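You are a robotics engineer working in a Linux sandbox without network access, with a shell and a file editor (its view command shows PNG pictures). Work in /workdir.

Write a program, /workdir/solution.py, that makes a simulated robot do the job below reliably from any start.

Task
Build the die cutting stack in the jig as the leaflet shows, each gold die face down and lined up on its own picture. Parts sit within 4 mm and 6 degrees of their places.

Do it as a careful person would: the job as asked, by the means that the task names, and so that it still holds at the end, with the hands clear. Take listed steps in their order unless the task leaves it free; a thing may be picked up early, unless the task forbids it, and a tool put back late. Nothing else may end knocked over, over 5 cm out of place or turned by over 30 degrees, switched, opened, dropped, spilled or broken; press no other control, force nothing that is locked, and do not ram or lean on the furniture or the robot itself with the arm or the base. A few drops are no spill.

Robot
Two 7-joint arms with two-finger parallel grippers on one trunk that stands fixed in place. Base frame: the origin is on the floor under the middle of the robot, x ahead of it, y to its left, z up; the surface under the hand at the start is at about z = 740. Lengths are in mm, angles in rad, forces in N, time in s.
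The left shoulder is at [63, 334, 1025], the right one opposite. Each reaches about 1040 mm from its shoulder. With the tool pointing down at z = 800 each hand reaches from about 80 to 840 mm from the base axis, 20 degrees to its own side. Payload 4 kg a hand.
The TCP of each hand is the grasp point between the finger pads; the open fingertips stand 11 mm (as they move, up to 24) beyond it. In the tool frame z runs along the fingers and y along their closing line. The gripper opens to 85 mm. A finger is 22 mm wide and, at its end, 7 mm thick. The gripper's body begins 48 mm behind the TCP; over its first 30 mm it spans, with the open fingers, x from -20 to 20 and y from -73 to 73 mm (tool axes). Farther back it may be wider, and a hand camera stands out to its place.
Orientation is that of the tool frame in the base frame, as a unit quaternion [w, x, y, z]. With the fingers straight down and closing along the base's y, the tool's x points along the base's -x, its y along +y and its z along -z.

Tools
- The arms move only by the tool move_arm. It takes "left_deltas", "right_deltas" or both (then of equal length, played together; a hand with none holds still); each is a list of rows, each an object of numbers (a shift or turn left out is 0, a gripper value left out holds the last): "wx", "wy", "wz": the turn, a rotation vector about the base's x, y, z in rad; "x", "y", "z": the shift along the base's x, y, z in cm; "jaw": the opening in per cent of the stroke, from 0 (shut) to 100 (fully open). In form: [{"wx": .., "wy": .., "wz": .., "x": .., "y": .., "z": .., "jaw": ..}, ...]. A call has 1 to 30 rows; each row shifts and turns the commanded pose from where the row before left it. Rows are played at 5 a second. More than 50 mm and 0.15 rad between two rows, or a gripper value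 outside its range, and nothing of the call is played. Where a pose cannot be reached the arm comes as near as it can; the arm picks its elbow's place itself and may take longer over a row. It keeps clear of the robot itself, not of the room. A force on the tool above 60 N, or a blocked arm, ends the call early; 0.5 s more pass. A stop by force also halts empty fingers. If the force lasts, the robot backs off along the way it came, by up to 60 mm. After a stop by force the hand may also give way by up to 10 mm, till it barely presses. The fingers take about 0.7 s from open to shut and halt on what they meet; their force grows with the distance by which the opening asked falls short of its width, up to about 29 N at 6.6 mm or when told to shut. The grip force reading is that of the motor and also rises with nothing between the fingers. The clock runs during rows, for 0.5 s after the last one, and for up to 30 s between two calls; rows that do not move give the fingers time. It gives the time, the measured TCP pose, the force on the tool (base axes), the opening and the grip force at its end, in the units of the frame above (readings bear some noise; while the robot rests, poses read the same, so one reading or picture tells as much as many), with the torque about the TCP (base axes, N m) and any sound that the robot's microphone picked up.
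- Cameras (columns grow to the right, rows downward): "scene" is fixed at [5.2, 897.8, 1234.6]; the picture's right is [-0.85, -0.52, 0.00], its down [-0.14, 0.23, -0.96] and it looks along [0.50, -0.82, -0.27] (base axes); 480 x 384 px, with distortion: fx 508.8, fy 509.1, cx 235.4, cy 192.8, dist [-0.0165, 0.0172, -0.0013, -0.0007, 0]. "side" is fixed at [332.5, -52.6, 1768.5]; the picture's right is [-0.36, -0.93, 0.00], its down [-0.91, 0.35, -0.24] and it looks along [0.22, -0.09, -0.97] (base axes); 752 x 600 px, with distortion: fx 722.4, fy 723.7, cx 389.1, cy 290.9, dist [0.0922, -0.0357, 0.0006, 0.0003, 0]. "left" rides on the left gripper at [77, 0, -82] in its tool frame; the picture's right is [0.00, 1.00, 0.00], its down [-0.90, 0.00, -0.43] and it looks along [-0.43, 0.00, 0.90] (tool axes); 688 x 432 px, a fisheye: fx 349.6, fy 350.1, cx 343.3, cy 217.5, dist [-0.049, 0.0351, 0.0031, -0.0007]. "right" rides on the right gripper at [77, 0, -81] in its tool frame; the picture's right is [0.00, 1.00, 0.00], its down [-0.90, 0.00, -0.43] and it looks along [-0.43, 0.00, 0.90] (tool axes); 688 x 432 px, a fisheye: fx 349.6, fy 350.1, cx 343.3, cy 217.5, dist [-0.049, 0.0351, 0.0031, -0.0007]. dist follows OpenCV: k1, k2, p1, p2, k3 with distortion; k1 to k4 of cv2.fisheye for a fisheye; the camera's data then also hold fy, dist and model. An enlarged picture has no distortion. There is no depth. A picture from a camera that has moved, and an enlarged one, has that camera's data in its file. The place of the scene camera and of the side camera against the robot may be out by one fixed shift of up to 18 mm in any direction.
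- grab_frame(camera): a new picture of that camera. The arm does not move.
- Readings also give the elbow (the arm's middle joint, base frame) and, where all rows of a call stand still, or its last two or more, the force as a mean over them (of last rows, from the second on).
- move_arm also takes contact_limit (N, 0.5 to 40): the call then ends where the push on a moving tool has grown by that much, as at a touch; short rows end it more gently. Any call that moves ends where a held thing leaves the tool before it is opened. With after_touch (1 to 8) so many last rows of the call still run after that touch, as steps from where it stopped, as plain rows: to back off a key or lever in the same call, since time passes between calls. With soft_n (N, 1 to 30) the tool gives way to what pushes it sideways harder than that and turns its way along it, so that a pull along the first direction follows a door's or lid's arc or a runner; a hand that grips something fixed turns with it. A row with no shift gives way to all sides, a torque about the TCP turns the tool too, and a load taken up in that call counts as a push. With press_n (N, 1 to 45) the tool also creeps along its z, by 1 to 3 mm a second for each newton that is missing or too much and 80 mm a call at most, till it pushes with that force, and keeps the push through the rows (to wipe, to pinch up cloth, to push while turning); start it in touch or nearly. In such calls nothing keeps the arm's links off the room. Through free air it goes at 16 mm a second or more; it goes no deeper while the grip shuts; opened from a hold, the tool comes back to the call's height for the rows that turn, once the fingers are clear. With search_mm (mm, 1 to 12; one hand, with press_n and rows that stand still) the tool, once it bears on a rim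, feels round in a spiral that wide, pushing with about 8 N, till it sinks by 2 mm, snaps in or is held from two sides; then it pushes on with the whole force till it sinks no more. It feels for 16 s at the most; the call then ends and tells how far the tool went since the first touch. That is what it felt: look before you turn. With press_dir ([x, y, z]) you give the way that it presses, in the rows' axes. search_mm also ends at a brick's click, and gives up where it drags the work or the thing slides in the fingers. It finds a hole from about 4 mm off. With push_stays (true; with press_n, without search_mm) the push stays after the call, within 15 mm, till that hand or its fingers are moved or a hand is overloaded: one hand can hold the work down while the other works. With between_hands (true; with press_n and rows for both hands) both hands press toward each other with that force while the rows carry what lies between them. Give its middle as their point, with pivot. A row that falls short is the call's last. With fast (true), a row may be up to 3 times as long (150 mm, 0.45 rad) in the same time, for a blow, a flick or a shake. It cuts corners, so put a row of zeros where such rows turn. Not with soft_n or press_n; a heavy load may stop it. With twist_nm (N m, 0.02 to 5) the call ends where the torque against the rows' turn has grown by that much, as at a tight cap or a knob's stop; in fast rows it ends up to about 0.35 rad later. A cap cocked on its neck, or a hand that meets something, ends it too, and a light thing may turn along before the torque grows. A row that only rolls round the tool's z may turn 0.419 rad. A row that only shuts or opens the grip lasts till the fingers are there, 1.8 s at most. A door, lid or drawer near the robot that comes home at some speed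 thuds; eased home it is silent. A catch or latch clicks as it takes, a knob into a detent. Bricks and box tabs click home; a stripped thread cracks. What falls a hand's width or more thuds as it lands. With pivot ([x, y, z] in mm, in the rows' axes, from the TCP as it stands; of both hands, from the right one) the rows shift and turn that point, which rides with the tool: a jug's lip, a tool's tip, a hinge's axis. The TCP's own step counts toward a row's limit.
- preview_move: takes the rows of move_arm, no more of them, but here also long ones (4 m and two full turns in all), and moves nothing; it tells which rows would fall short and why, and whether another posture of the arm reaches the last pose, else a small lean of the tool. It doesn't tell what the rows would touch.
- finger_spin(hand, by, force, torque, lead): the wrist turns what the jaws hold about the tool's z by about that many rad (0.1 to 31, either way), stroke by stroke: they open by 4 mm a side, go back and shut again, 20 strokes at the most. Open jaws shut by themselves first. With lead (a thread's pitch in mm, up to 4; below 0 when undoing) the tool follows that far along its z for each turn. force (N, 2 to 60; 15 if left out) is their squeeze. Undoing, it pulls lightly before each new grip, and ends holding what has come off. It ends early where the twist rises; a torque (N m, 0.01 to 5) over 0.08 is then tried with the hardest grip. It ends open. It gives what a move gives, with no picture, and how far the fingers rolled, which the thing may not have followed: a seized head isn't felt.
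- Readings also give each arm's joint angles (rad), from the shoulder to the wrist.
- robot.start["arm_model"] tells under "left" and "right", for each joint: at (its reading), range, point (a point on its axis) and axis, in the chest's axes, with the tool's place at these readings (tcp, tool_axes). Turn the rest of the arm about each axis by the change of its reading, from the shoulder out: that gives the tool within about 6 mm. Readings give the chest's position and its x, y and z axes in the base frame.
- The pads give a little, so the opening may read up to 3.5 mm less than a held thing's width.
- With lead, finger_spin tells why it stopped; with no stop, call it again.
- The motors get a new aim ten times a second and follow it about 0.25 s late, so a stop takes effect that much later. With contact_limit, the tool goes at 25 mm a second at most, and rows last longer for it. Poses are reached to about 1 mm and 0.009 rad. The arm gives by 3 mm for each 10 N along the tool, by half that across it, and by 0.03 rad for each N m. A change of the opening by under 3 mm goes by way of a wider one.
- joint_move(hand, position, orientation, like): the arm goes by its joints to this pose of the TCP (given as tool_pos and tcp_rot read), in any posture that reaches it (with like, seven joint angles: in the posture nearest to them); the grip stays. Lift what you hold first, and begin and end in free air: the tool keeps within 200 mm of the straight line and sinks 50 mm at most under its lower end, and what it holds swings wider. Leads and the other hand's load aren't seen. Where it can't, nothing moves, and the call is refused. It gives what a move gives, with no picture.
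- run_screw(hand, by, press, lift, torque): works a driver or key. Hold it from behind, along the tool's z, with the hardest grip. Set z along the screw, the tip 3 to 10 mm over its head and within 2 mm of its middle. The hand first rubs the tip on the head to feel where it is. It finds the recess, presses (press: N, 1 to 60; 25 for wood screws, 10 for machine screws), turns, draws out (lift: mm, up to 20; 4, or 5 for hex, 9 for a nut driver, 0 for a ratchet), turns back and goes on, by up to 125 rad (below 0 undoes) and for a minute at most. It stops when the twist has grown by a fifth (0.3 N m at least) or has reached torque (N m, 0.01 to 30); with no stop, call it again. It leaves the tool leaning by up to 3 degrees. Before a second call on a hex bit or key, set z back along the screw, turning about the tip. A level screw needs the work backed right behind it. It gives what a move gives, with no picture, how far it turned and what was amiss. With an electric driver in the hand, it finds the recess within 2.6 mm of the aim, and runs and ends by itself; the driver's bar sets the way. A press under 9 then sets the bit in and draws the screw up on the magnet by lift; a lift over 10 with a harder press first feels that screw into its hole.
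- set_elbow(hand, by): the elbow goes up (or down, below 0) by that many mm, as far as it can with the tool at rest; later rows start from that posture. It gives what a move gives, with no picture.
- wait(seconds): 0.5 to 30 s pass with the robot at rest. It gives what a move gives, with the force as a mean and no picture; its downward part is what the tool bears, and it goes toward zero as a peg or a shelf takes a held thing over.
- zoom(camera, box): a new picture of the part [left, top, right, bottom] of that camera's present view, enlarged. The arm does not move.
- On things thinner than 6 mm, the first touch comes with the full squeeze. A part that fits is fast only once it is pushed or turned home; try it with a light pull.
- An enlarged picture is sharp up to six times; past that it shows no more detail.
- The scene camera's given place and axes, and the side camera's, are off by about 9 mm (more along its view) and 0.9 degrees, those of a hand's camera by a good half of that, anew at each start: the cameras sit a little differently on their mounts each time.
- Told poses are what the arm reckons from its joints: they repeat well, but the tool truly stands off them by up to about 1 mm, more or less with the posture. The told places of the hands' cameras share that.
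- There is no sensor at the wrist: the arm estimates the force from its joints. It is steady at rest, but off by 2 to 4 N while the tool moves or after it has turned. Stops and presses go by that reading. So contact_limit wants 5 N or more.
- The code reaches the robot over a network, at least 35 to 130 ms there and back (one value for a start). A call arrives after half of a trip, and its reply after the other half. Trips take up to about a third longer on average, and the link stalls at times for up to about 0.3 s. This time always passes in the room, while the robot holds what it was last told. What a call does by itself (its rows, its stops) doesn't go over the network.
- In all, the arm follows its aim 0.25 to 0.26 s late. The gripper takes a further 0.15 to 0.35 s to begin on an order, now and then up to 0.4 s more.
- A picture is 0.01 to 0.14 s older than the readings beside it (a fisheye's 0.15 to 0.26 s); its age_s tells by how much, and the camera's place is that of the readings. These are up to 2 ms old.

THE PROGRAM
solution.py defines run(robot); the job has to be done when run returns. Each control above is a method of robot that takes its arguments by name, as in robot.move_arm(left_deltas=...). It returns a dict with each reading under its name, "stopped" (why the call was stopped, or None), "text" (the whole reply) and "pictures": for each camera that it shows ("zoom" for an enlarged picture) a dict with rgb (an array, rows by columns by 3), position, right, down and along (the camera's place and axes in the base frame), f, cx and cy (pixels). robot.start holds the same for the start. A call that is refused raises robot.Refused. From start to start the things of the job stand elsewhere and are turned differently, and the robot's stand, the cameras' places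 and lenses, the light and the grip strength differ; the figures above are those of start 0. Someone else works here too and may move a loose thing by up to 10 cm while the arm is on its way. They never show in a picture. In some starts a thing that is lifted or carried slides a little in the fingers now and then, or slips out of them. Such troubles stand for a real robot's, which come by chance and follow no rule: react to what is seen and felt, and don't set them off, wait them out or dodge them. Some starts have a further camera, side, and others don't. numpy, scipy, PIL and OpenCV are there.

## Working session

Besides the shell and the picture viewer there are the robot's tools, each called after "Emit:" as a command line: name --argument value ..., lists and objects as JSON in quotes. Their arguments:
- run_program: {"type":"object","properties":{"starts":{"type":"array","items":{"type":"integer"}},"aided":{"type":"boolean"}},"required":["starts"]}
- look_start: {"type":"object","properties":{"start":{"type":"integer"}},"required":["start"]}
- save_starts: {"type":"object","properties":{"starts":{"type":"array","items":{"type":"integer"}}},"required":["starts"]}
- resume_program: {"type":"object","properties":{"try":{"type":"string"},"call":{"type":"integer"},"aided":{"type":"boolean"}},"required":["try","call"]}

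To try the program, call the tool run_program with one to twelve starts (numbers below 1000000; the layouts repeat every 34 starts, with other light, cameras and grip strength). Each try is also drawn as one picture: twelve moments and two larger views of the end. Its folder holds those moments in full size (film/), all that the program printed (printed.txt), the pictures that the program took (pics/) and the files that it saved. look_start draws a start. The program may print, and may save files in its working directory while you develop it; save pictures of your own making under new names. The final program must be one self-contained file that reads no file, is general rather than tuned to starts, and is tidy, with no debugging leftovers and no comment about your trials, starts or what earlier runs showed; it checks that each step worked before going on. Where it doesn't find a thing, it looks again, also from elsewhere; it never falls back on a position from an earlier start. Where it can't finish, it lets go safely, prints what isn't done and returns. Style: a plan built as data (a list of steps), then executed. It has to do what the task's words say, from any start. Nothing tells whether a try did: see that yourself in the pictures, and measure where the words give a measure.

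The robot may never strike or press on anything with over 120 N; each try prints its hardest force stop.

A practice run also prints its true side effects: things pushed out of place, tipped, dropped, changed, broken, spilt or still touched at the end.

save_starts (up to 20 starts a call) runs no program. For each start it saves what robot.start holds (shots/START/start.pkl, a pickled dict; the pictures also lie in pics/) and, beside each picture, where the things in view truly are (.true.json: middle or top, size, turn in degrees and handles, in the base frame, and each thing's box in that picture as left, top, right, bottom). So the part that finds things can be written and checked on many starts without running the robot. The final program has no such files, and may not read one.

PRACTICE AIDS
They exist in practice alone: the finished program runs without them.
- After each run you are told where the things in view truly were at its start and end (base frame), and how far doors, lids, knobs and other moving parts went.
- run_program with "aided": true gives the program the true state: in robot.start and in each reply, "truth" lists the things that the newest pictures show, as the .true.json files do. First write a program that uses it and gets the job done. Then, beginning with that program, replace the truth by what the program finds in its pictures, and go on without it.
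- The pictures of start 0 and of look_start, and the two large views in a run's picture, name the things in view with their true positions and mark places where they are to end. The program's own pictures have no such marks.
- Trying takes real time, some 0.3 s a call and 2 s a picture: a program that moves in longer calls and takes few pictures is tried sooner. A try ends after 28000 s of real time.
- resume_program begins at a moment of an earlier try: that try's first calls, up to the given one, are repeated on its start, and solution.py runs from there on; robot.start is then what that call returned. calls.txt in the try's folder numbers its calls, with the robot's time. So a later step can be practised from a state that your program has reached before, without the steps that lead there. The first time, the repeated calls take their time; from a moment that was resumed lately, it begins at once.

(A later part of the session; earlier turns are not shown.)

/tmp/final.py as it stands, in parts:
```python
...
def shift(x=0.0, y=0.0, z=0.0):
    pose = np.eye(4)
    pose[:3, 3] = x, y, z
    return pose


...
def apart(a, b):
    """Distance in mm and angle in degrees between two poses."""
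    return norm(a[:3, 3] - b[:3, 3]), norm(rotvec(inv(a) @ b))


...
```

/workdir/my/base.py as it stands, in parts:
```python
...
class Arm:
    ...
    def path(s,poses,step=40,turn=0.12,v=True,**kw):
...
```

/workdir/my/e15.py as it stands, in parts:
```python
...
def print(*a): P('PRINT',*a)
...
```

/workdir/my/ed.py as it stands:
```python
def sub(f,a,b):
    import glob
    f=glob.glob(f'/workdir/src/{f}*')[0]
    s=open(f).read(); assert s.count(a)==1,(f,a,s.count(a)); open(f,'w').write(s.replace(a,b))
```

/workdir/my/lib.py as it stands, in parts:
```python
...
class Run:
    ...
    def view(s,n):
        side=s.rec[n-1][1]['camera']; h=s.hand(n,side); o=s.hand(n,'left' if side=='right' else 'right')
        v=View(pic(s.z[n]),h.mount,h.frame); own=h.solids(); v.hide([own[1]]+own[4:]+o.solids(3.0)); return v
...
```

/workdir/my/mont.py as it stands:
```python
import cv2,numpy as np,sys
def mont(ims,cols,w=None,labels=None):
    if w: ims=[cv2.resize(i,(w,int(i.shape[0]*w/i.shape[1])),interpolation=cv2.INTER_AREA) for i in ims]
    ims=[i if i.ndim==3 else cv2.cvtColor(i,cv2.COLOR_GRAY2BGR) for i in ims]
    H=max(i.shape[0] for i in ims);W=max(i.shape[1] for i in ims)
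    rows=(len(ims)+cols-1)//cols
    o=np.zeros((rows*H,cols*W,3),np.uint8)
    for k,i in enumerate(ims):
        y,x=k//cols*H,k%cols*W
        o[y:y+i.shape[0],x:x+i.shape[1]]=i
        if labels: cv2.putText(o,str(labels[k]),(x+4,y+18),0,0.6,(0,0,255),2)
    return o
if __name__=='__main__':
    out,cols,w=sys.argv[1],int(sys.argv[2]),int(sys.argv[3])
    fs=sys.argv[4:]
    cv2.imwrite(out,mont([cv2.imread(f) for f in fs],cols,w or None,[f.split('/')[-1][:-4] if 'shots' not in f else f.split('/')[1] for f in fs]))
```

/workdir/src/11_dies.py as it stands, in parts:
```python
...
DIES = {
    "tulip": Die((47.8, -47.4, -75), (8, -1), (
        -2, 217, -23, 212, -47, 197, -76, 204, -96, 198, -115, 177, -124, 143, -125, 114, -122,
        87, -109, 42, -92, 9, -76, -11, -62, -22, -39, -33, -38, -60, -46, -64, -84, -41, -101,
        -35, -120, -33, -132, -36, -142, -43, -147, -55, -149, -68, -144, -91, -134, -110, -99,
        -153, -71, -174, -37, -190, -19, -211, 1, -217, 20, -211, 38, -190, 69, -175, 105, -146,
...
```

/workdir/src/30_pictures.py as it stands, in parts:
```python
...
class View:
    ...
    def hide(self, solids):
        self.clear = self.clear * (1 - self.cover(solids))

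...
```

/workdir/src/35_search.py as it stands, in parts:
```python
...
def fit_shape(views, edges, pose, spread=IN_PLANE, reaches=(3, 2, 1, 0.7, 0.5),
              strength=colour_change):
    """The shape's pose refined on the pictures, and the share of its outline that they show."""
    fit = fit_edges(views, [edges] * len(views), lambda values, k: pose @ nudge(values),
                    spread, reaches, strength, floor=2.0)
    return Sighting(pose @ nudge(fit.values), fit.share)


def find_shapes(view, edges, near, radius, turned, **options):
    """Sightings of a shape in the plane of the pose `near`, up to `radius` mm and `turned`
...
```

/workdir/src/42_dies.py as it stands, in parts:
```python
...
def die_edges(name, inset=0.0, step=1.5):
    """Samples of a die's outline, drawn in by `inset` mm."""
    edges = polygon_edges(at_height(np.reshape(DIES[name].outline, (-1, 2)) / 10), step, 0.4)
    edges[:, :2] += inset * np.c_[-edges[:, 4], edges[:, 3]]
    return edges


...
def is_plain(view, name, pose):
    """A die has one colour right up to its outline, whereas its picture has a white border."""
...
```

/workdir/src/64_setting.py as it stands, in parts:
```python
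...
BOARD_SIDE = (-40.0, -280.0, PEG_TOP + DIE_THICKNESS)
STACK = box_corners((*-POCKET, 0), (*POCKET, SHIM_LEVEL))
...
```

Emit:
run_program --starts '[473,215,338,45,222,64,476,479,482,485,488,491]'

```text
start 473: the program ran to its end; ended at 613 s after 340 calls; force stops 0; side effects: none; picture: runs/052_start473/film.png
truly, at the start (base frame, mm): green cutting plate middle [565.0, 143.0, 827.0], turned -122.0 degrees; garden topper sheet middle [539.0, 101.0, 826.0], turned -122.0 degrees; wild rose die middle [582.0, -490.0, 776.0], turned -65.0 degrees; butterfly die middle [738.0, -344.0, 776.0], turned -140.0 degrees; tulip die middle [582.0, -418.0, 776.0], turned -65.0 degrees; heart die middle [657.0, -487.0, 776.0], turned -117.0 degrees; teacup die middle [582.0, -346.0, 776.0], turned -55.0 degrees; bow die middle [659.0, -417.0, 776.0], turned -105.0 degrees; bluebird die middle [739.0, -489.0, 776.0], turned -70.0 degrees; oak leaf die middle [658.0, -345.0, 776.0], turned -85.0 degrees; gift tag die middle [740.0, -417.0, 776.0], turned -100.0 degrees; milky shim middle [591.0, 186.0, 827.0], turned -122.0 degrees; green cutting plate middle [618.0, 228.0, 827.0], turned -122.0 degrees; plate rack middle [577.0, 162.0, 759.0], turned -122.0 degrees; die board middle [660.0, -417.0, 758.0], turned -90.0 degrees
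truly, at the end (base frame, mm): green cutting plate middle [633.0, -109.0, 792.0], turned -90.0 degrees; garden topper sheet middle [634.0, -110.0, 793.0], turned -90.0 degrees; wild rose die middle [680.0, -63.0, 794.0], turned -90.0 degrees; butterfly die middle [680.0, -107.0, 794.0], turned -110.0 degrees; tulip die middle [681.0, -158.0, 794.0], turned -75.0 degrees; heart die middle [632.0, -61.0, 794.0], turned -102.0 degrees; teacup die middle [634.0, -110.0, 794.0], turned -90.0 degrees; bow die middle [633.0, -159.0, 794.0], turned -80.0 degrees; bluebird die middle [585.0, -63.0, 794.0], turned -89.0 degrees; oak leaf die middle [584.0, -108.0, 794.0], turned -127.0 degrees; gift tag die middle [588.0, -156.0, 794.0], turned -67.0 degrees; milky shim middle [633.0, -109.0, 795.0], turned -90.0 degrees; green cutting plate middle [632.0, -109.0, 797.0], turned -90.0 degrees; die board middle [660.0, -417.0, 758.0], turned -90.0 degrees
The stack is built.

start 215: the program ran to its end; ended at 695 s after 390 calls; force stops 0; side effects: none; picture: runs/052_start215/film.png
truly, at the start (base frame, mm): green cutting plate middle [567.0, 273.0, 827.0], turned -91.0 degrees; garden topper sheet middle [566.0, 223.0, 826.0], turned -91.0 degrees; wild rose die middle [534.0, -335.0, 776.0], turned -86.0 degrees; butterfly die middle [732.0, -255.0, 776.0], turned -161.0 degrees; tulip die middle [560.0, -268.0, 776.0], turned -86.0 degrees; heart die middle [605.0, -359.0, 776.0], turned -138.0 degrees; teacup die middle [586.0, -200.0, 776.0], turned -76.0 degrees; bow die middle [632.0, -294.0, 776.0], turned -126.0 degrees; bluebird die middle [681.0, -391.0, 776.0], turned -91.0 degrees; oak leaf die middle [657.0, -227.0, 776.0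], turned -106.0 degrees; gift tag die middle [708.0, -323.0, 776.0], turned -121.0 degrees; milky shim middle [568.0, 323.0, 827.0], turned -91.0 degrees; green cutting plate middle [569.0, 373.0, 827.0], turned -91.0 degrees; die board middle [634.0, -295.0, 758.0], turned -111.0 degrees; plate rack middle [567.0, 296.0, 759.0], turned -91.0 degrees; die stack leaflet middle [901.0, -35.0, 873.0], turned -90.0 degrees
truly, at the end (base frame, mm): green cutting plate middle [634.0, -9.0, 792.0], turned -90.0 degrees; garden topper sheet middle [632.0, -11.0, 793.0], turned -90.0 degrees; wild rose die middle [680.0, 38.0, 794.0], turned -91.0 degrees; butterfly die middle [680.0, -9.0, 794.0], turned -110.0 degrees; tulip die middle [681.0, -57.0, 794.0], turned -75.0 degrees; heart die middle [631.0, 38.0, 794.0], turned -103.0 degrees; teacup die middle [633.0, -11.0, 794.0], turned -89.0 degrees; bow die middle [632.0, -59.0, 794.0], turned -80.0 degrees; bluebird die middle [584.0, 36.0, 794.0], turned -89.0 degrees; oak leaf die middle [583.0, -9.0, 794.0], turned -125.0 degrees; gift tag die middle [588.0, -56.0, 794.0], turned -65.0 degrees; milky shim middle [633.0, -9.0, 795.0], turned -90.0 degrees; green cutting plate middle [633.0, -9.0, 797.0], turned -90.0 degrees; plate rack middle [567.0, 296.0, 759.0], turned -91.0 degrees; ink cube middle [548.0, -610.0, 750.0], turned -100.0 degrees; die board middle [634.0, -295.0, 758.0], turned -111.0 degrees
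Trying to set the tulip die on its picture: the tulip die is neither on its peg nor on the
The stack is built.

start 338: the program ran to its end; ended at 643 s after 361 calls; force stops 0; side effects: none; picture: runs/052_start338/film.png
truly, at the start (base frame, mm): green cutting plate middle [647.0, 120.0, 827.0], turned -76.0 degrees; garden topper sheet middle [659.0, 71.0, 826.0], turned -76.0 degrees; wild rose die middle [494.0, -443.0, 776.0], turned -78.0 degrees; butterfly die middle [679.0, -338.0, 776.0], turned -153.0 degrees; tulip die middle [510.0, -373.0, 776.0], turned -78.0 degrees; heart die middle [568.0, -458.0, 776.0], turned -130.0 degrees; teacup die middle [527.0, -303.0, 776.0], turned -68.0 degrees; bow die middle [586.0, -390.0, 776.0], turned -118.0 degrees; bluebird die middle [647.0, -479.0, 776.0], turned -83.0 degrees; oak leaf die middle [601.0, -320.0, 776.0], turned -98.0 degrees; gift tag die middle [664.0, -409.0, 776.0], turned -113.0 degrees; milky shim middle [635.0, 168.0, 827.0], turned -76.0 degrees; green cutting plate middle [623.0, 217.0, 827.0], turned -76.0 degrees; die board middle [587.0, -391.0, 758.0], turned -103.0 degrees
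truly, at the end (base frame, mm): green cutting plate middle [632.0, -109.0, 792.0], turned -90.0 degrees; garden topper sheet middle [633.0, -110.0, 793.0], turned -90.0 degrees; wild rose die middle [681.0, -62.0, 794.0], turned -90.0 degrees; butterfly die middle [680.0, -109.0, 794.0], turned -111.0 degrees; tulip die middle [680.0, -158.0, 794.0], turned -75.0 degrees; heart die middle [630.0, -61.0, 794.0], turned -103.0 degrees; teacup die middle [634.0, -110.0, 794.0], turned -90.0 degrees; bow die middle [633.0, -159.0, 794.0], turned -80.0 degrees; bluebird die middle [584.0, -63.0, 794.0], turned -89.0 degrees; oak leaf die middle [584.0, -108.0, 794.0], turned -126.0 degrees; gift tag die middle [586.0, -156.0, 794.0], turned -66.0 degrees; milky shim middle [633.0, -109.0, 795.0], turned -90.0 degrees; green cutting plate middle [633.0, -109.0, 797.0], turned -90.0 degrees; die board middle [587.0, -391.0, 758.0], turned -103.0 degrees
The stack is built.

start 45: the program ran to its end; ended at 627 s after 351 calls; force stops 0; side effects: none; picture: runs/052_start45/film.png
truly, at the start (base frame, mm): green cutting plate middle [567.0, 273.0, 827.0], turned -91.0 degrees; garden topper sheet middle [565.0, 223.0, 826.0], turned -91.0 degrees; wild rose die middle [534.0, -335.0, 776.0], turned -86.0 degrees; butterfly die middle [732.0, -255.0, 776.0], turned -161.0 degrees; tulip die middle [560.0, -267.0, 776.0], turned -86.0 degrees; heart die middle [606.0, -359.0, 776.0], turned -138.0 degrees; teacup die middle [586.0, -200.0, 776.0], turned -76.0 degrees; bow die middle [632.0, -294.0, 776.0], turned -126.0 degrees; bluebird die middle [681.0, -391.0, 776.0], turned -91.0 degrees; oak leaf die middle [657.0, -227.0, 776.0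], turned -106.0 degrees; gift tag die middle [708.0, -323.0, 776.0], turned -121.0 degrees; milky shim middle [568.0, 323.0, 827.0], turned -91.0 degrees; green cutting plate middle [569.0, 373.0, 827.0], turned -91.0 degrees; plate rack middle [567.0, 296.0, 759.0], turned -91.0 degrees; die board middle [634.0, -295.0, 758.0], turned -111.0 degrees
truly, at the end (base frame, mm): green cutting plate middle [633.0, -9.0, 792.0], turned -90.0 degrees; garden topper sheet middle [633.0, -9.0, 793.0], turned -90.0 degrees; wild rose die middle [680.0, 40.0, 794.0], turned -89.0 degrees; butterfly die middle [680.0, -7.0, 794.0], turned -110.0 degrees; tulip die middle [680.0, -56.0, 794.0], turned -75.0 degrees; heart die middle [630.0, 40.0, 794.0], turned -102.0 degrees; teacup die middle [633.0, -11.0, 794.0], turned -88.0 degrees; bow die middle [632.0, -59.0, 794.0], turned -80.0 degrees; bluebird die middle [584.0, 39.0, 794.0], turned -90.0 degrees; oak leaf die middle [584.0, -6.0, 794.0], turned -126.0 degrees; gift tag die middle [586.0, -55.0, 794.0], turned -63.0 degrees; milky shim middle [633.0, -9.0, 795.0], turned -90.0 degrees; green cutting plate middle [634.0, -9.0, 797.0], turned -90.0 degrees; plate rack middle [567.0, 298.0, 759.0], turned -91.0 degrees; ink cube middle [548.0, -610.0, 750.0], turned -100.0 degrees; die board middle [634.0, -295.0, 758.0], turned -111.0 degrees
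The stack is built.

start 222: the program ran to its end; ended at 605 s after 332 calls; force stops 0; side effects: none; picture: runs/052_start222/film.png
truly, at the start (base frame, mm): green cutting plate middle [484.0, 96.0, 827.0], turned -113.0 degrees; garden topper sheet middle [465.0, 50.0, 826.0], turned -113.0 degrees; wild rose die middle [467.0, -536.0, 776.0], turned -45.0 degrees; butterfly die middle [565.0, -346.0, 776.0], turned -120.0 degrees; tulip die middle [443.0, -468.0, 776.0], turned -45.0 degrees; heart die middle [537.0, -508.0, 776.0], turned -97.0 degrees; teacup die middle [418.0, -400.0, 776.0], turned -35.0 degrees; bow die middle [515.0, -441.0, 776.0], turned -85.0 degrees; bluebird die middle [615.0, -482.0, 776.0], turned -50.0 degrees; oak leaf die middle [490.0, -374.0, 776.0], turned -65.0 degrees; gift tag die middle [591.0, -413.0, 776.0], turned -80.0 degrees; milky shim middle [504.0, 142.0, 827.0], turned -113.0 degrees; green cutting plate middle [524.0, 188.0, 827.0], turned -113.0 degrees; plate rack middle [493.0, 117.0, 759.0], turned -113.0 degrees; die board middle [517.0, -440.0, 758.0], turned -70.0 degrees
truly, at the end (base frame, mm): green cutting plate middle [583.0, -159.0, 792.0], turned -90.0 degrees; garden topper sheet middle [582.0, -159.0, 793.0], turned -90.0 degrees; wild rose die middle [630.0, -111.0, 794.0], turned -90.0 degrees; butterfly die middle [629.0, -158.0, 794.0], turned -110.0 degrees; tulip die middle [630.0, -207.0, 794.0], turned -75.0 degrees; heart die middle [580.0, -110.0, 794.0], turned -102.0 degrees; teacup die middle [583.0, -159.0, 794.0], turned -91.0 degrees; bow die middle [582.0, -208.0, 794.0], turned -80.0 degrees; bluebird die middle [534.0, -112.0, 794.0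], turned -88.0 degrees; oak leaf die middle [534.0, -157.0, 794.0], turned -126.0 degrees; gift tag die middle [535.0, -205.0, 794.0], turned -63.0 degrees; milky shim middle [583.0, -159.0, 795.0], turned -90.0 degrees; green cutting plate middle [584.0, -159.0, 797.0], turned -90.0 degrees; die board middle [517.0, -440.0, 758.0], turned -70.0 degrees
The stack is built.

start 64: the program ran to its end; ended at 646 s after 349 calls; force stops 0; side effects: none; picture: runs/052_start64/film.png
truly, at the start (base frame, mm): green cutting plate middle [684.0, 81.0, 827.0], turned -86.0 degrees; garden topper sheet middle [687.0, 31.0, 826.0], turned -86.0 degrees; wild rose die middle [572.0, -481.0, 776.0], turned -61.0 degrees; butterfly die middle [719.0, -326.0, 776.0], turned -136.0 degrees; tulip die middle [568.0, -409.0, 776.0], turned -61.0 degrees; heart die middle [648.0, -474.0, 776.0], turned -113.0 degrees; teacup die middle [564.0, -338.0, 776.0], turned -51.0 degrees; bow die middle [645.0, -404.0, 776.0], turned -101.0 degrees; bluebird die middle [730.0, -471.0, 776.0], turned -66.0 degrees; oak leaf die middle [640.0, -332.0, 776.0], turned -81.0 degrees; gift tag die middle [726.0, -399.0, 776.0], turned -96.0 degrees; milky shim middle [681.0, 131.0, 827.0], turned -86.0 degrees; green cutting plate middle [677.0, 181.0, 827.0], turned -86.0 degrees; plate rack middle [682.0, 103.0, 759.0], turned -86.0 degrees; die board middle [647.0, -404.0, 758.0], turned -86.0 degrees
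truly, at the end (base frame, mm): green cutting plate middle [733.0, -159.0, 792.0], turned -90.0 degrees; garden topper sheet middle [733.0, -161.0, 793.0], turned -90.0 degrees; wild rose die middle [780.0, -112.0, 794.0], turned -90.0 degrees; butterfly die middle [781.0, -158.0, 794.0], turned -110.0 degrees; tulip die middle [781.0, -208.0, 794.0], turned -75.0 degrees; heart die middle [731.0, -111.0, 794.0], turned -102.0 degrees; teacup die middle [732.0, -160.0, 794.0], turned -90.0 degrees; bow die middle [733.0, -209.0, 794.0], turned -80.0 degrees; bluebird die middle [684.0, -113.0, 794.0], turned -89.0 degrees; oak leaf die middle [684.0, -158.0, 794.0], turned -124.0 degrees; gift tag die middle [687.0, -207.0, 794.0], turned -65.0 degrees; milky shim middle [733.0, -159.0, 795.0], turned -90.0 degrees; green cutting plate middle [733.0, -159.0, 797.0], turned -90.0 degrees; die board middle [647.0, -404.0, 758.0], turned -86.0 degrees
The stack is built.

start 476: the program ran to its end; ended at 664 s after 370 calls; force stops 0; side effects: none; picture: runs/052_start476/film.png
truly, at the start (base frame, mm): green cutting plate middle [595.0, 124.0, 827.0], turned -95.0 degrees; garden topper sheet middle [591.0, 74.0, 826.0], turned -95.0 degrees; wild rose die middle [544.0, -503.0, 776.0], turned -45.0 degrees; butterfly die middle [641.0, -312.0, 776.0], turned -120.0 degrees; tulip die middle [519.0, -435.0, 776.0], turned -45.0 degrees; heart die middle [614.0, -474.0, 776.0], turned -97.0 degrees; teacup die middle [495.0, -367.0, 776.0], turned -35.0 degrees; bow die middle [591.0, -407.0, 776.0], turned -85.0 degrees; bluebird die middle [692.0, -448.0, 776.0], turned -50.0 degrees; oak leaf die middle [566.0, -341.0, 776.0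], turned -65.0 degrees; gift tag die middle [668.0, -380.0, 776.0], turned -80.0 degrees; milky shim middle [600.0, 174.0, 827.0], turned -95.0 degrees; green cutting plate middle [604.0, 224.0, 827.0], turned -95.0 degrees; plate rack middle [597.0, 146.0, 759.0], turned -95.0 degrees; die board middle [593.0, -407.0, 758.0], turned -70.0 degrees; ink cube middle [548.0, -710.0, 750.0], turned -100.0 degrees
truly, at the end (base frame, mm): green cutting plate middle [633.0, -109.0, 792.0], turned -90.0 degrees; garden topper sheet middle [634.0, -109.0, 793.0], turned -90.0 degrees; wild rose die middle [682.0, -62.0, 794.0], turned -89.0 degrees; butterfly die middle [682.0, -106.0, 794.0], turned -110.0 degrees; tulip die middle [682.0, -157.0, 794.0], turned -75.0 degrees; heart die middle [632.0, -59.0, 794.0], turned -104.0 degrees; teacup die middle [635.0, -111.0, 794.0], turned -90.0 degrees; bow die middle [634.0, -157.0, 794.0], turned -79.0 degrees; bluebird die middle [586.0, -63.0, 794.0], turned -90.0 degrees; oak leaf die middle [587.0, -108.0, 794.0], turned -125.0 degrees; gift tag die middle [588.0, -155.0, 794.0], turned -64.0 degrees; milky shim middle [633.0, -109.0, 795.0], turned -90.0 degrees; green cutting plate middle [633.0, -109.0, 797.0], turned -90.0 degrees; die board middle [593.0, -407.0, 758.0], turned -70.0 degrees
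The stack is built.

start 479: the program ran to its end; ended at 642 s after 357 calls; force stops 0; side effects: none; picture: runs/052_start479/film.png
truly, at the start (base frame, mm): green cutting plate middle [670.0, 105.0, 827.0], turned -86.0 degrees; garden topper sheet middle [673.0, 55.0, 826.0], turned -86.0 degrees; wild rose die middle [544.0, -449.0, 776.0], turned -79.0 degrees; butterfly die middle [731.0, -345.0, 776.0], turned -154.0 degrees; tulip die middle [562.0, -379.0, 776.0], turned -79.0 degrees; heart die middle [618.0, -465.0, 776.0], turned -131.0 degrees; teacup die middle [579.0, -309.0, 776.0], turned -69.0 degrees; bow die middle [637.0, -397.0, 776.0], turned -119.0 degrees; bluebird die middle [698.0, -487.0, 776.0], turned -84.0 degrees; oak leaf die middle [653.0, -327.0, 776.0], turned -99.0 degrees; gift tag die middle [716.0, -416.0, 776.0], turned -114.0 degrees; milky shim middle [667.0, 155.0, 827.0], turned -86.0 degrees; green cutting plate middle [663.0, 205.0, 827.0], turned -86.0 degrees; plate rack middle [668.0, 127.0, 759.0], turned -86.0 degrees; die board middle [639.0, -397.0, 758.0], turned -104.0 degrees
truly, at the end (base frame, mm): green cutting plate middle [682.0, -109.0, 792.0], turned -90.0 degrees; garden topper sheet middle [683.0, -111.0, 793.0], turned -90.0 degrees; wild rose die middle [732.0, -63.0, 794.0], turned -90.0 degrees; butterfly die middle [730.0, -109.0, 794.0], turned -110.0 degrees; tulip die middle [732.0, -158.0, 794.0], turned -76.0 degrees; heart die middle [683.0, -62.0, 794.0], turned -103.0 degrees; teacup die middle [682.0, -110.0, 794.0], turned -90.0 degrees; bow die middle [684.0, -159.0, 794.0], turned -80.0 degrees; bluebird die middle [635.0, -64.0, 794.0],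 turned -89.0 degrees; oak leaf die middle [635.0, -109.0, 794.0], turned -127.0 degrees; gift tag die middle [638.0, -157.0, 794.0], turned -66.0 degrees; milky shim middle [683.0, -109.0, 795.0], turned -90.0 degrees; green cutting plate middle [683.0, -109.0, 797.0], turned -90.0 degrees; die board middle [639.0, -397.0, 758.0], turned -104.0 degrees
The stack is built.

start 482: the program ran to its end; ended at 613 s after 341 calls; force stops 0; side effects: none; picture: runs/052_start482/film.png
truly, at the start (base frame, mm): green cutting plate middle [649.0, 234.0, 827.0], turned -63.0 degrees; garden topper sheet middle [672.0, 189.0, 826.0], turned -63.0 degrees; wild rose die middle [541.0, -431.0, 776.0], turned -74.0 degrees; butterfly die middle [718.0, -311.0, 776.0], turned -149.0 degrees; tulip die middle [552.0, -360.0, 776.0], turned -74.0 degrees; heart die middle [616.0, -440.0, 776.0], turned -126.0 degrees; teacup die middle [564.0, -289.0, 776.0], turned -64.0 degrees; bow die middle [629.0, -371.0, 776.0], turned -114.0 degrees; bluebird die middle [697.0, -455.0, 776.0], turned -79.0 degrees; oak leaf die middle [639.0, -300.0, 776.0], turned -94.0 degrees; gift tag die middle [709.0, -383.0, 776.0], turned -109.0 degrees; milky shim middle [627.0, 278.0, 827.0], turned -63.0 degrees; green cutting plate middle [605.0, 323.0, 827.0], turned -63.0 degrees; plate rack middle [639.0, 254.0, 759.0], turned -63.0 degrees; die board middle [630.0, -371.0, 758.0], turned -99.0 degrees
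truly, at the end (base frame, mm): green cutting plate middle [633.0, -60.0, 792.0], turned -90.0 degrees; garden topper sheet middle [632.0, -60.0, 793.0], turned -90.0 degrees; wild rose die middle [680.0, -11.0, 794.0], turned -90.0 degrees; butterfly die middle [679.0, -59.0, 794.0], turned -110.0 degrees; tulip die middle [679.0, -108.0, 794.0], turned -74.0 degrees; heart die middle [630.0, -12.0, 794.0], turned -103.0 degrees; teacup die middle [632.0, -59.0, 794.0], turned -90.0 degrees; bow die middle [632.0, -108.0, 794.0], turned -79.0 degrees; bluebird die middle [584.0, -14.0, 794.0], turned -90.0 degrees; oak leaf die middle [583.0, -58.0, 794.0], turned -125.0 degrees; gift tag die middle [585.0, -107.0, 794.0], turned -66.0 degrees; milky shim middle [633.0, -59.0, 795.0], turned -90.0 degrees; green cutting plate middle [634.0, -59.0, 797.0], turned -90.0 degrees; die board middle [630.0, -371.0, 758.0], turned -99.0 degrees; ink cube middle [548.0, -660.0, 750.0], turned -100.0 degrees; plate rack middle [639.0, 254.0, 759.0], turned -63.0 degrees
The stack is built.

start 485: the program ran to its end; ended at 626 s after 355 calls; force stops 0; side effects: none; picture: runs/052_start485/film.png
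truly, at the start (base frame, mm): green cutting plate middle [610.0, 244.0, 827.0], turned -106.0 degrees; garden topper sheet middle [596.0, 196.0, 826.0], turned -106.0 degrees; wild rose die middle [535.0, -367.0, 776.0], turned -83.0 degrees; butterfly die middle [729.0, -276.0, 776.0], turned -158.0 degrees; tulip die middle [557.0, -298.0, 776.0], turned -83.0 degrees; heart die middle [608.0, -387.0, 776.0], turned -135.0 degrees; teacup die middle [580.0, -230.0, 776.0], turned -73.0 degrees; bow die middle [631.0, -321.0, 776.0], turned -123.0 degrees; bluebird die middle [685.0, -415.0, 776.0], turned -88.0 degrees; oak leaf die middle [652.0, -253.0, 776.0], turned -103.0 degrees; gift tag die middle [708.0, -346.0, 776.0], turned -118.0 degrees; milky shim middle [624.0, 292.0, 827.0], turned -106.0 degrees; green cutting plate middle [638.0, 340.0, 827.0], turned -106.0 degrees; die board middle [632.0, -322.0, 758.0], turned -108.0 degrees; plate rack middle [617.0, 266.0, 759.0], turned -106.0 degrees
truly, at the end (base frame, mm): green cutting plate middle [634.0, -9.0, 792.0], turned -90.0 degrees; garden topper sheet middle [634.0, -9.0, 793.0], turned -90.0 degrees; wild rose die middle [681.0, 39.0, 794.0], turned -89.0 degrees; butterfly die middle [681.0, -7.0, 794.0], turned -110.0 degrees; tulip die middle [680.0, -57.0, 794.0], turned -75.0 degrees; heart die middle [630.0, 40.0, 794.0], turned -102.0 degrees; teacup die middle [633.0, -10.0, 794.0], turned -90.0 degrees; bow die middle [634.0, -59.0, 794.0], turned -79.0 degrees; bluebird die middle [585.0, 38.0, 794.0], turned -88.0 degrees; oak leaf die middle [585.0, -7.0, 794.0], turned -127.0 degrees; gift tag die middle [587.0, -55.0, 794.0], turned -63.0 degrees; milky shim middle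 [633.0, -9.0, 795.0], turned -90.0 degrees; green cutting plate middle [632.0, -9.0, 797.0], turned -90.0 degrees; ink cube middle [548.0, -610.0, 750.0], turned -100.0 degrees; die board middle [632.0, -322.0, 758.0], turned -108.0 degrees; plate rack middle [617.0, 267.0, 759.0], turned -106.0 degrees
The stack is built.

start 488: the program ran to its end; ended at 656 s after 369 calls; force stops 0; side effects: none; picture: runs/052_start488/film.png
truly, at the start (base frame, mm): green cutting plate middle [588.0, 77.0, 827.0], turned -111.0 degrees; garden topper sheet middle [571.0, 30.0, 826.0], turned -111.0 degrees; wild rose die middle [581.0, -529.0, 776.0], turned -78.0 degrees; butterfly die middle [766.0, -421.0, 776.0], turned -153.0 degrees; tulip die middle [597.0, -458.0, 776.0], turned -78.0 degrees; heart die middle [655.0, -543.0, 776.0], turned -130.0 degrees; teacup die middle [613.0, -388.0, 776.0], turned -68.0 degrees; bow die middle [673.0, -474.0, 776.0], turned -118.0 degrees; bluebird die middle [735.0, -563.0, 776.0], turned -83.0 degrees; oak leaf die middle [688.0, -405.0, 776.0], turned -98.0 degrees; gift tag die middle [752.0, -493.0, 776.0], turned -113.0 degrees; milky shim middle [606.0, 123.0, 827.0], turned -111.0 degrees; green cutting plate middle [624.0, 170.0, 827.0], turned -111.0 degrees; plate rack middle [596.0, 98.0, 759.0], turned -111.0 degrees
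truly, at the end (base frame, mm): green cutting plate middle [683.0, -159.0, 792.0], turned -90.0 degrees; garden topper sheet middle [683.0, -159.0, 793.0], turned -90.0 degrees; wild rose die middle [732.0, -112.0, 794.0], turned -90.0 degrees; butterfly die middle [730.0, -156.0, 794.0], turned -110.0 degrees; tulip die middle [731.0, -206.0, 794.0], turned -75.0 degrees; heart die middle [681.0, -110.0, 794.0], turned -102.0 degrees; teacup die middle [685.0, -160.0, 794.0], turned -90.0 degrees; bow die middle [683.0, -207.0, 794.0], turned -79.0 degrees; bluebird die middle [635.0, -112.0, 794.0], turned -89.0 degrees; oak leaf die middle [634.0, -157.0, 794.0], turned -126.0 degrees; gift tag die middle [637.0, -205.0, 794.0], turned -64.0 degrees; milky shim middle [684.0, -159.0, 795.0], turned -90.0 degrees; green cutting plate middle [683.0, -160.0, 797.0], turned -90.0 degrees; die board middle [674.0, -475.0, 758.0], turned -103.0 degrees
The stack is built.

start 491: the program ran to its end; ended at 638 s after 357 calls; force stops 0; side effects: none; picture: runs/052_start491/film.png
truly, at the start (base frame, mm): green cutting plate middle [682.0, 200.0, 827.0], turned -61.0 degrees; garden topper sheet middle [706.0, 156.0, 826.0], turned -61.0 degrees; wild rose die middle [525.0, -434.0, 776.0], turned -64.0 degrees; butterfly die middle [679.0, -286.0, 776.0], turned -139.0 degrees; tulip die middle [524.0, -362.0, 776.0], turned -64.0 degrees; heart die middle [600.0, -430.0, 776.0], turned -116.0 degrees; teacup die middle [523.0, -290.0, 776.0], turned -54.0 degrees; bow die middle [601.0, -360.0, 776.0], turned -104.0 degrees; bluebird die middle [683.0, -431.0, 776.0], turned -69.0 degrees; oak leaf die middle [599.0, -288.0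, 776.0], turned -84.0 degrees; gift tag die middle [682.0, -359.0, 776.0], turned -99.0 degrees; milky shim middle [657.0, 243.0, 827.0], turned -61.0 degrees; green cutting plate middle [633.0, 287.0, 827.0], turned -61.0 degrees; die board middle [603.0, -360.0, 758.0], turned -89.0 degrees; plate rack middle [671.0, 219.0, 759.0], turned -61.0 degrees
truly, at the end (base frame, mm): green cutting plate middle [684.0, -59.0, 792.0], turned -90.0 degrees; garden topper sheet middle [683.0, -60.0, 793.0], turned -90.0 degrees; wild rose die middle [730.0, -12.0, 794.0], turned -90.0 degrees; butterfly die middle [732.0, -58.0, 794.0], turned -110.0 degrees; tulip die middle [730.0, -107.0, 794.0], turned -74.0 degrees; heart die middle [682.0, -11.0, 794.0], turned -103.0 degrees; teacup die middle [683.0, -60.0, 794.0], turned -90.0 degrees; bow die middle [683.0, -108.0, 794.0], turned -79.0 degrees; bluebird die middle [635.0, -13.0, 794.0], turned -89.0 degrees; oak leaf die middle [634.0, -58.0, 794.0], turned -127.0 degrees; gift tag die middle [638.0, -106.0, 794.0], turned -67.0 degrees; milky shim middle [684.0, -59.0, 795.0], turned -90.0 degrees; green cutting plate middle [683.0, -59.0, 797.0], turned -90.0 degrees; die board middle [603.0, -360.0, 758.0], turned -89.0 degrees
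The stack is built.
```

```bash
cd /workdir; cp -r src old/src_052; grep -v standing runs/052_start215/log.txt | cut -c1-160 | awk '/set the tulip/{f=1} f' | head -120 | grep -v "spot.* 0\.[0-4]"
```

```text
STEP 110 set the tulip die on its picture 222.6 14.72
  112 spot tulip 260 False 0.59
  114 spot tulip 260 False 0.54
  116 spot tulip 260 False 0.59
  118 spot tulip 260 False 0.56
  122 spot tulip 115 True 0.64
  124 spot tulip 115 True 0.52
PRINT Trying to set the tulip die on its picture: the tulip die is neither on its peg nor on the stack
STEP 132 set the tulip die on its picture 260.9 20.28
  134 spot tulip 260 False 0.62
  136 spot tulip 260 False 0.67
  136 plain tulip 0.98
  138 spot tulip 15 False 1.0
  138 plain tulip 1.0
  141 spot tulip 4 False 0.99
  141 plain tulip 1.0
  142 die grip 29.51 29.7 14.1
  144 spot tulip 8 False 1.0
  144 plain tulip 1.0
  144 die held [-0.01  1.03  0.76 -0.6  -0.64  1.1 ] 29.7
  146 at release [-0.56  0.05  0.06 -0.36  0.05  0.07] 29.7 13.7
  151 spot tulip 30 True 1.0
  151 plain tulip 1.0
  151 die set tulip [ 0.46 -0.62  0.02] 1
STEP 151 set the butterfly die on its picture 288.0 22.44
  151 spot butterfly 260 False 0.99
  151 plain butterfly 1.0
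  153 spot butterfly 15 False 1.0
  153 plain butterfly 1.0
  156 spot butterfly 4 False 0.95
  156 plain butterfly 1.0
  157 die grip 32.99 31.9 13.5
  159 spot butterfly 8 False 1.0
  159 plain butterfly 1.0
  159 die held [-0.69  1.11  0.53 -0.07 -1.12 -0.02] 31.9
  161 at release [ 0.17 -0.57 -0.31  0.07 -0.09  0.04] 31.9 13.3
  166 spot butterfly 30 True 0.99
  166 plain butterfly 1.0
  166 die set butterfly [ 1.81 -0.51  0.65] 1
  170 drag -0.84 0.54 0.06 [-0.9 -0.6  5.1]
  174 spot butterfly 30 True 1.0
```

```bash
cd /workdir; cat > my/t2.py <<'EOF'
from lib import *
r=Run('052_start215')
ims=[cv2.imread(r.z[n]) for n in (112,136)]
cv2.imwrite('v.png',np.hstack(ims))
EOF
python3 my/t2.py; grep -E "^  (112|134|136) " runs/052_start215/log.txt | tr '\n' ';' | sed 's/spot tulip 260 False//g'
```

```text
  112  0.59;  112  0.35;  112  0.28;  112  0.27;  112  0.26;  112  0.24;  112  0.24;  112  0.24;  112  0.2;  112  0.2;  112  0.16;  112  0.15;  112  0.14;  134  0.62;  134  0.3;  134  0.29;  134  0.28;  134  0.24;  134  0.24;  134  0.23;  134  0.22;  134  0.22;  134  0.2;  134  0.2;  134  0.2;  134  0.19;  136  0.67;  136 plain tulip 0.98;
```

View /workdir/v.png

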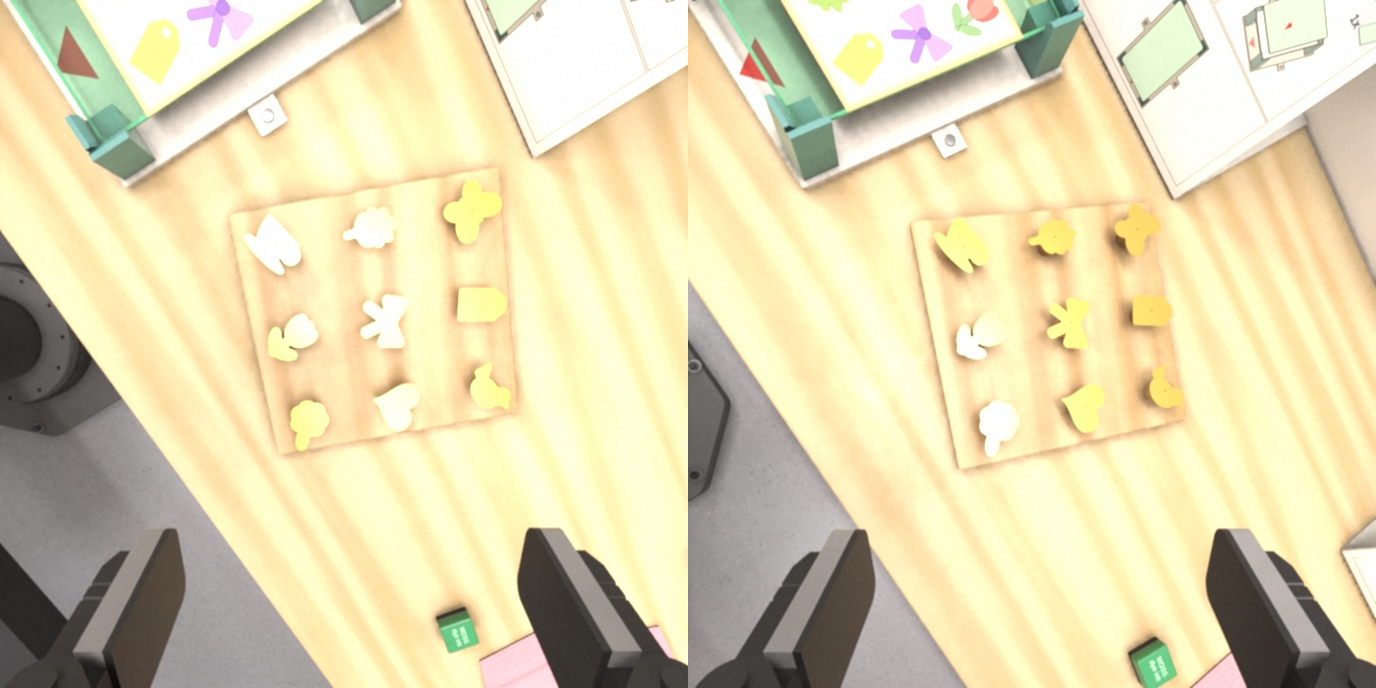

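```bash
cd /workdir; cat > my/t_board.py <<'EOF'
from lib import *
from multiprocessing import Pool
cv2.setNumThreads(1)
def job(d):
    try: r=Run(d[5:]); L=open(d+'/log.txt').read().split('\n')
    except Exception: return []
    ns=sorted({int(l.split()[0]) for l in L if ' spot tulip 260' in l}); out=[]
    for n in ns:
        v=r.view(n); v.hide([STACK])
        for name in DIES:
            S=find_shapes(v,die_edges(name),shift(*BOARD_SIDE),260,180)
            row=[]
            for reaches in ((3,2,1,0.7,0.5),(3,2,1,0.8),(3,2,1,1)):
                T=[fit_shape([v],die_edges(name),s.pose,reaches=reaches[-2:]) for s in S[:6]]
                row+=[T[0].share,max(t.share for t in T[1:] if apart(t.pose,T[0].pose)[0]>10)]
            out.append((d[5:],n,name,row,is_plain(v,name,S[0].pose)))
    return out
if __name__=='__main__':
    R=[r for o in Pool(2).map(job,sorted(glob.glob('runs/049*')+glob.glob('runs/05*'))) for r in o]
    for name in DIES:
        X=np.array([r[3] for r in R if r[2]==name]); print(name.ljust(10),len(X),'true min',X[:,::2].min(0),'p25',np.percentile(X[:,::2],25,axis=0),'false max',X[:,1::2].max(0),'not plain',sum(not r[4] for r in R if r[2]==name))
EOF
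time OMP_NUM_THREADS=1 python3 my/t_board.py
```

```text
tulip      39 true min [0.52 0.76 0.9 ] p25 [0.96 1.   1.  ] false max [0.41 0.57 0.63] not plain 0
butterfly  39 true min [0.65 0.95 0.96] p25 [0.96 1.   1.  ] false max [0.45 0.62 0.67] not plain 0
wild rose  39 true min [0.53 0.61 0.72] p25 [0.98 1.   1.  ] false max [0.51 0.63 0.72] not plain 0
bow        39 true min [0.61 0.77 0.86] p25 [0.94 0.97 0.99] false max [0.39 0.49 0.62] not plain 0
teacup     39 true min [0.6  0.78 0.9 ] p25 [0.96 1.   1.  ] false max [0.46 0.6  0.68] not plain 0
heart      39 true min [0.45 0.65 0.74] p25 [0.83 0.99 1.  ] false max [0.49 0.63 0.72] not plain 0
gift tag   39 true min [0.5  0.61 0.65] p25 [0.89 0.99 1.  ] false max [0.58 0.65 0.81] not plain 1
oak leaf   39 true min [0.48 0.83 0.93] p25 [0.91 1.   1.  ] false max [0.47 0.59 0.67] not plain 0
bluebird   39 true min [0.5  0.73 0.84] p25 [0.95 1.   1.  ] false max [0.5  0.65 0.71] not plain 0
real	3m24.570s
user	6m22.977s
sys	0m0.361s
```

```bash
cd /workdir; cat > my/t.py <<'EOF'
import sys; sys.path.insert(0,'my')
from ed import sub
sub('64','shift(*BOARD_SIDE), 260)','shift(*BOARD_SIDE), 260, reaches=(3, 2, 1, 0.7, 0.7))')
EOF
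python3 my/t.py; cat my/marg2.py | head -40; python3 my/marg2.py 52 2>&1 | tail -30
```

```text
import glob,re,numpy as np,collections,sys
D=collections.defaultdict(list); T=[]
for f in sorted(glob.glob('runs/0*_start*/log.txt')):
    run=f.split('/')[1].replace('_start',':')
    if int(run[:3])<int(sys.argv[1]): continue
    first=set(); key=None; step=''
    L=open(f).read().split('\n')
    for i,l in enumerate(L):
        w=l.split()
        if l.startswith('STEP'): step=' '.join(w[2:-2])
        if len(w)<3 or not w[0].isdigit(): continue
        if w[1]=='spot' and w[-1] in ('True','False'): continue
        if w[1]=='spot':
            k=(w[0],w[2],w[-3],w[-2]); key=None
            if k not in first:
                first.add(k); key=f"r{w[-3]} {w[-2]} {'chk' if 'check' in step else ''}"; D['share '+key].append((float(w[-1]),run,w[0],w[-4]))
        elif w[1]=='plain' and key: D['plain '+key].append((float(w[-1]),run,w[0],w[-2]))
        elif w[1]=='print': D['print'].append((float(w[-1]),run,w[0],''))
        elif w[1]=='tint':
            t=np.array(re.findall(r'\[(.*?)\]',l)[0].split(),float); T.append((' laid ' in L[i+1],t,run,w[0]))
for k,v in sorted(D.items()):
    v.sort()
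    if k=='print': print(k,sorted(x[0] for x in v if 0.4<x[0]<0.85)); continue
    print(k,len(v),'med',v[len(v)//2][0],' '.join(f'{a}@{r}#{n}{d}' for a,r,n,d in v[:5]))
for laid in (False,True):
    for green in (True,False):
        v=[x for x in T if x[0]==laid and (x[1].max()>0.15)==green]
        for nm,f in (('min',np.min),('max',np.max)):
            v.sort(key=lambda x:f(x[1])*(1 if green else -1)); print('tint laid',laid,'green',green,nm,len(v),[(x[1].tolist(),x[2],x[3]) for x in v[:5]])
plain r15 False  108 med 1.0 0.99@052:215#193bow 0.99@052:338#170bow 0.99@052:45#167bow 0.99@052:482#177teacup 0.99@052:488#167bow
plain r260 False  108 med 1.0 0.98@052:215#136tulip 1.0@052:215#151butterfly 1.0@052:215#176rose 1.0@052:215#191bow 1.0@052:215#214teacup
plain r30 True  128 med 1.0 1.0@052:215#151tulip 1.0@052:215#166butterfly 1.0@052:215#174butterfly 1.0@052:215#191rose 1.0@052:215#206bow
plain r30 True chk 26 med 1.0 0.94@052:215#292tulip 1.0@052:215#300tulip 1.0@052:215#301bow 1.0@052:215#304tag 1.0@052:215#312tag
plain r4 False  108 med 1.0 0.96@052:338#189teacup 0.96@052:485#238bluebird 0.96@052:64#237leaf 0.97@052:491#253leaf 0.98@052:482#180teacup
plain r8 False  108 med 1.0 0.94@052:488#226tag 0.95@052:215#237heart 0.97@052:215#222teacup 0.99@052:338#177bow 0.99@052:45#173bow
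plain r8 True chk 213 med 1.0 0.82@052:479#349bow 0.85@052:473#332teacup 0.85@052:491#349bow 0.86@052:222#324bow 0.89@052:215#291teacup
print [0.81, 0.81, 0.83, 0.83, 0.84, 0.84, 0.84]
share r115 True  3 med 0.52 0.34@052:215#120tulip 0.52@052:215#124tulip 0.64@052:215#122tulip
share r15 False  108 med 1.0 0.91@052:488#258bluebird 0.93@052:45#220tag 0.94@052:479#236tag 0.96@052:222#121butterfly 0.97@052:45#250bluebird
share r260 False  115 med 0.98 0.54@052:215#114tulip 0.56@052:215#118tulip 0.59@052:215#112tulip 0.59@052:215#116tulip 0.62@052:215#134tulip
share r30 True  128 med 1.0 0.88@052:45#233tag 0.91@052:215#229teacup 0.95@052:222#214tag 0.95@052:338#240tag 0.96@052:482#221tag
share r30 True chk 31 med 1.0 0.32@052:215#302tag 0.32@052:488#283bow 0.35@052:485#260bow 0.37@052:476#284bow 0.48@052:482#255bow
share r4 False  108 med 1.0 0.79@052:45#223tag 0.87@052:45#238leaf 0.87@052:473#212tag 0.88@052:45#253bluebird 0.88@052:482#210tag
share r8 False  108 med 1.0 0.9@052:488#226tag 0.96@052:482#198heart 0.96@052:485#211tag 0.97@052:215#184rose 0.97@052:222#128butterfly
share r8 True chk 225 med 1.0 0.0@052:215#302tag 0.25@052:215#291bow 0.26@052:485#260bow 0.28@052:338#274bow 0.38@052:476#284bow
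tint laid False green True min 48 [([0.39, 0.24], '052:222', '260'), ([0.4, 0.25], '052:476', '298'), ([0.37, 0.26], '052:215', '316'), ([0.37, 0.27], '052:222', '36'), ([0.37, 0.27], '052:222', '293')]
tint laid False green True max 48 [([0.33, 0.33], '052:215', '36'), ([0.32, 0.34], '052:222', '36'), ([0.34, 0.34], '052:482', '36'), ([0.36, 0.28], '052:215', '36'), ([0.36, 0.28], '052:215', '349')]
tint laid False green False min 24 [([0.04, 0.06], '052:45', '36'), ([0.06, 0.04], '052:45', '277'), ([-0.0, 0.09], '052:222', '36'), ([-0.0, 0.03], '052:64', '36'), ([-0.01, 0.01], '052:215', '36')]
tint laid False green False max 24 [([-0.0, 0.09], '052:222', '36'), ([-0.01, 0.09], '052:222', '260'), ([0.04, 0.06], '052:45', '36'), ([0.06, 0.04], '052:45', '277'), ([-0.01, 0.06], '052:485', '36')]
tint laid True green True min 24 [([0.27, 0.24], '052:485', '63'), ([0.28, 0.41], '052:476', '63'), ([0.4, 0.29], '052:215', '63'), ([0.33, 0.41], '052:476', '358'), ([0.4, 0.34], '052:482', '63')]
tint laid True green True max 24 [([0.27, 0.24], '052:485', '63'), ([0.4, 0.29], '052:215', '63'), ([0.4, 0.34], '052:482', '63'), ([0.4, 0.38], '052:215', '376'), ([0.28, 0.41], '052:476', '63')]
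tint laid True green False min 12 [([0.06, 0.05], '052:45', '304'), ([0.04, 0.04], '052:222', '287'), ([0.05, 0.03], '052:476', '325'), ([0.03, 0.03], '052:485', '310'), ([0.03, 0.03], '052:64', '304')]
tint laid True green False max 12 [([0.06, 0.05], '052:45', '304'), ([0.05, 0.03], '052:476', '325'), ([0.04, 0.04], '052:222', '287'), ([0.03, 0.03], '052:485', '310'), ([0.03, 0.03], '052:64', '304')]
```

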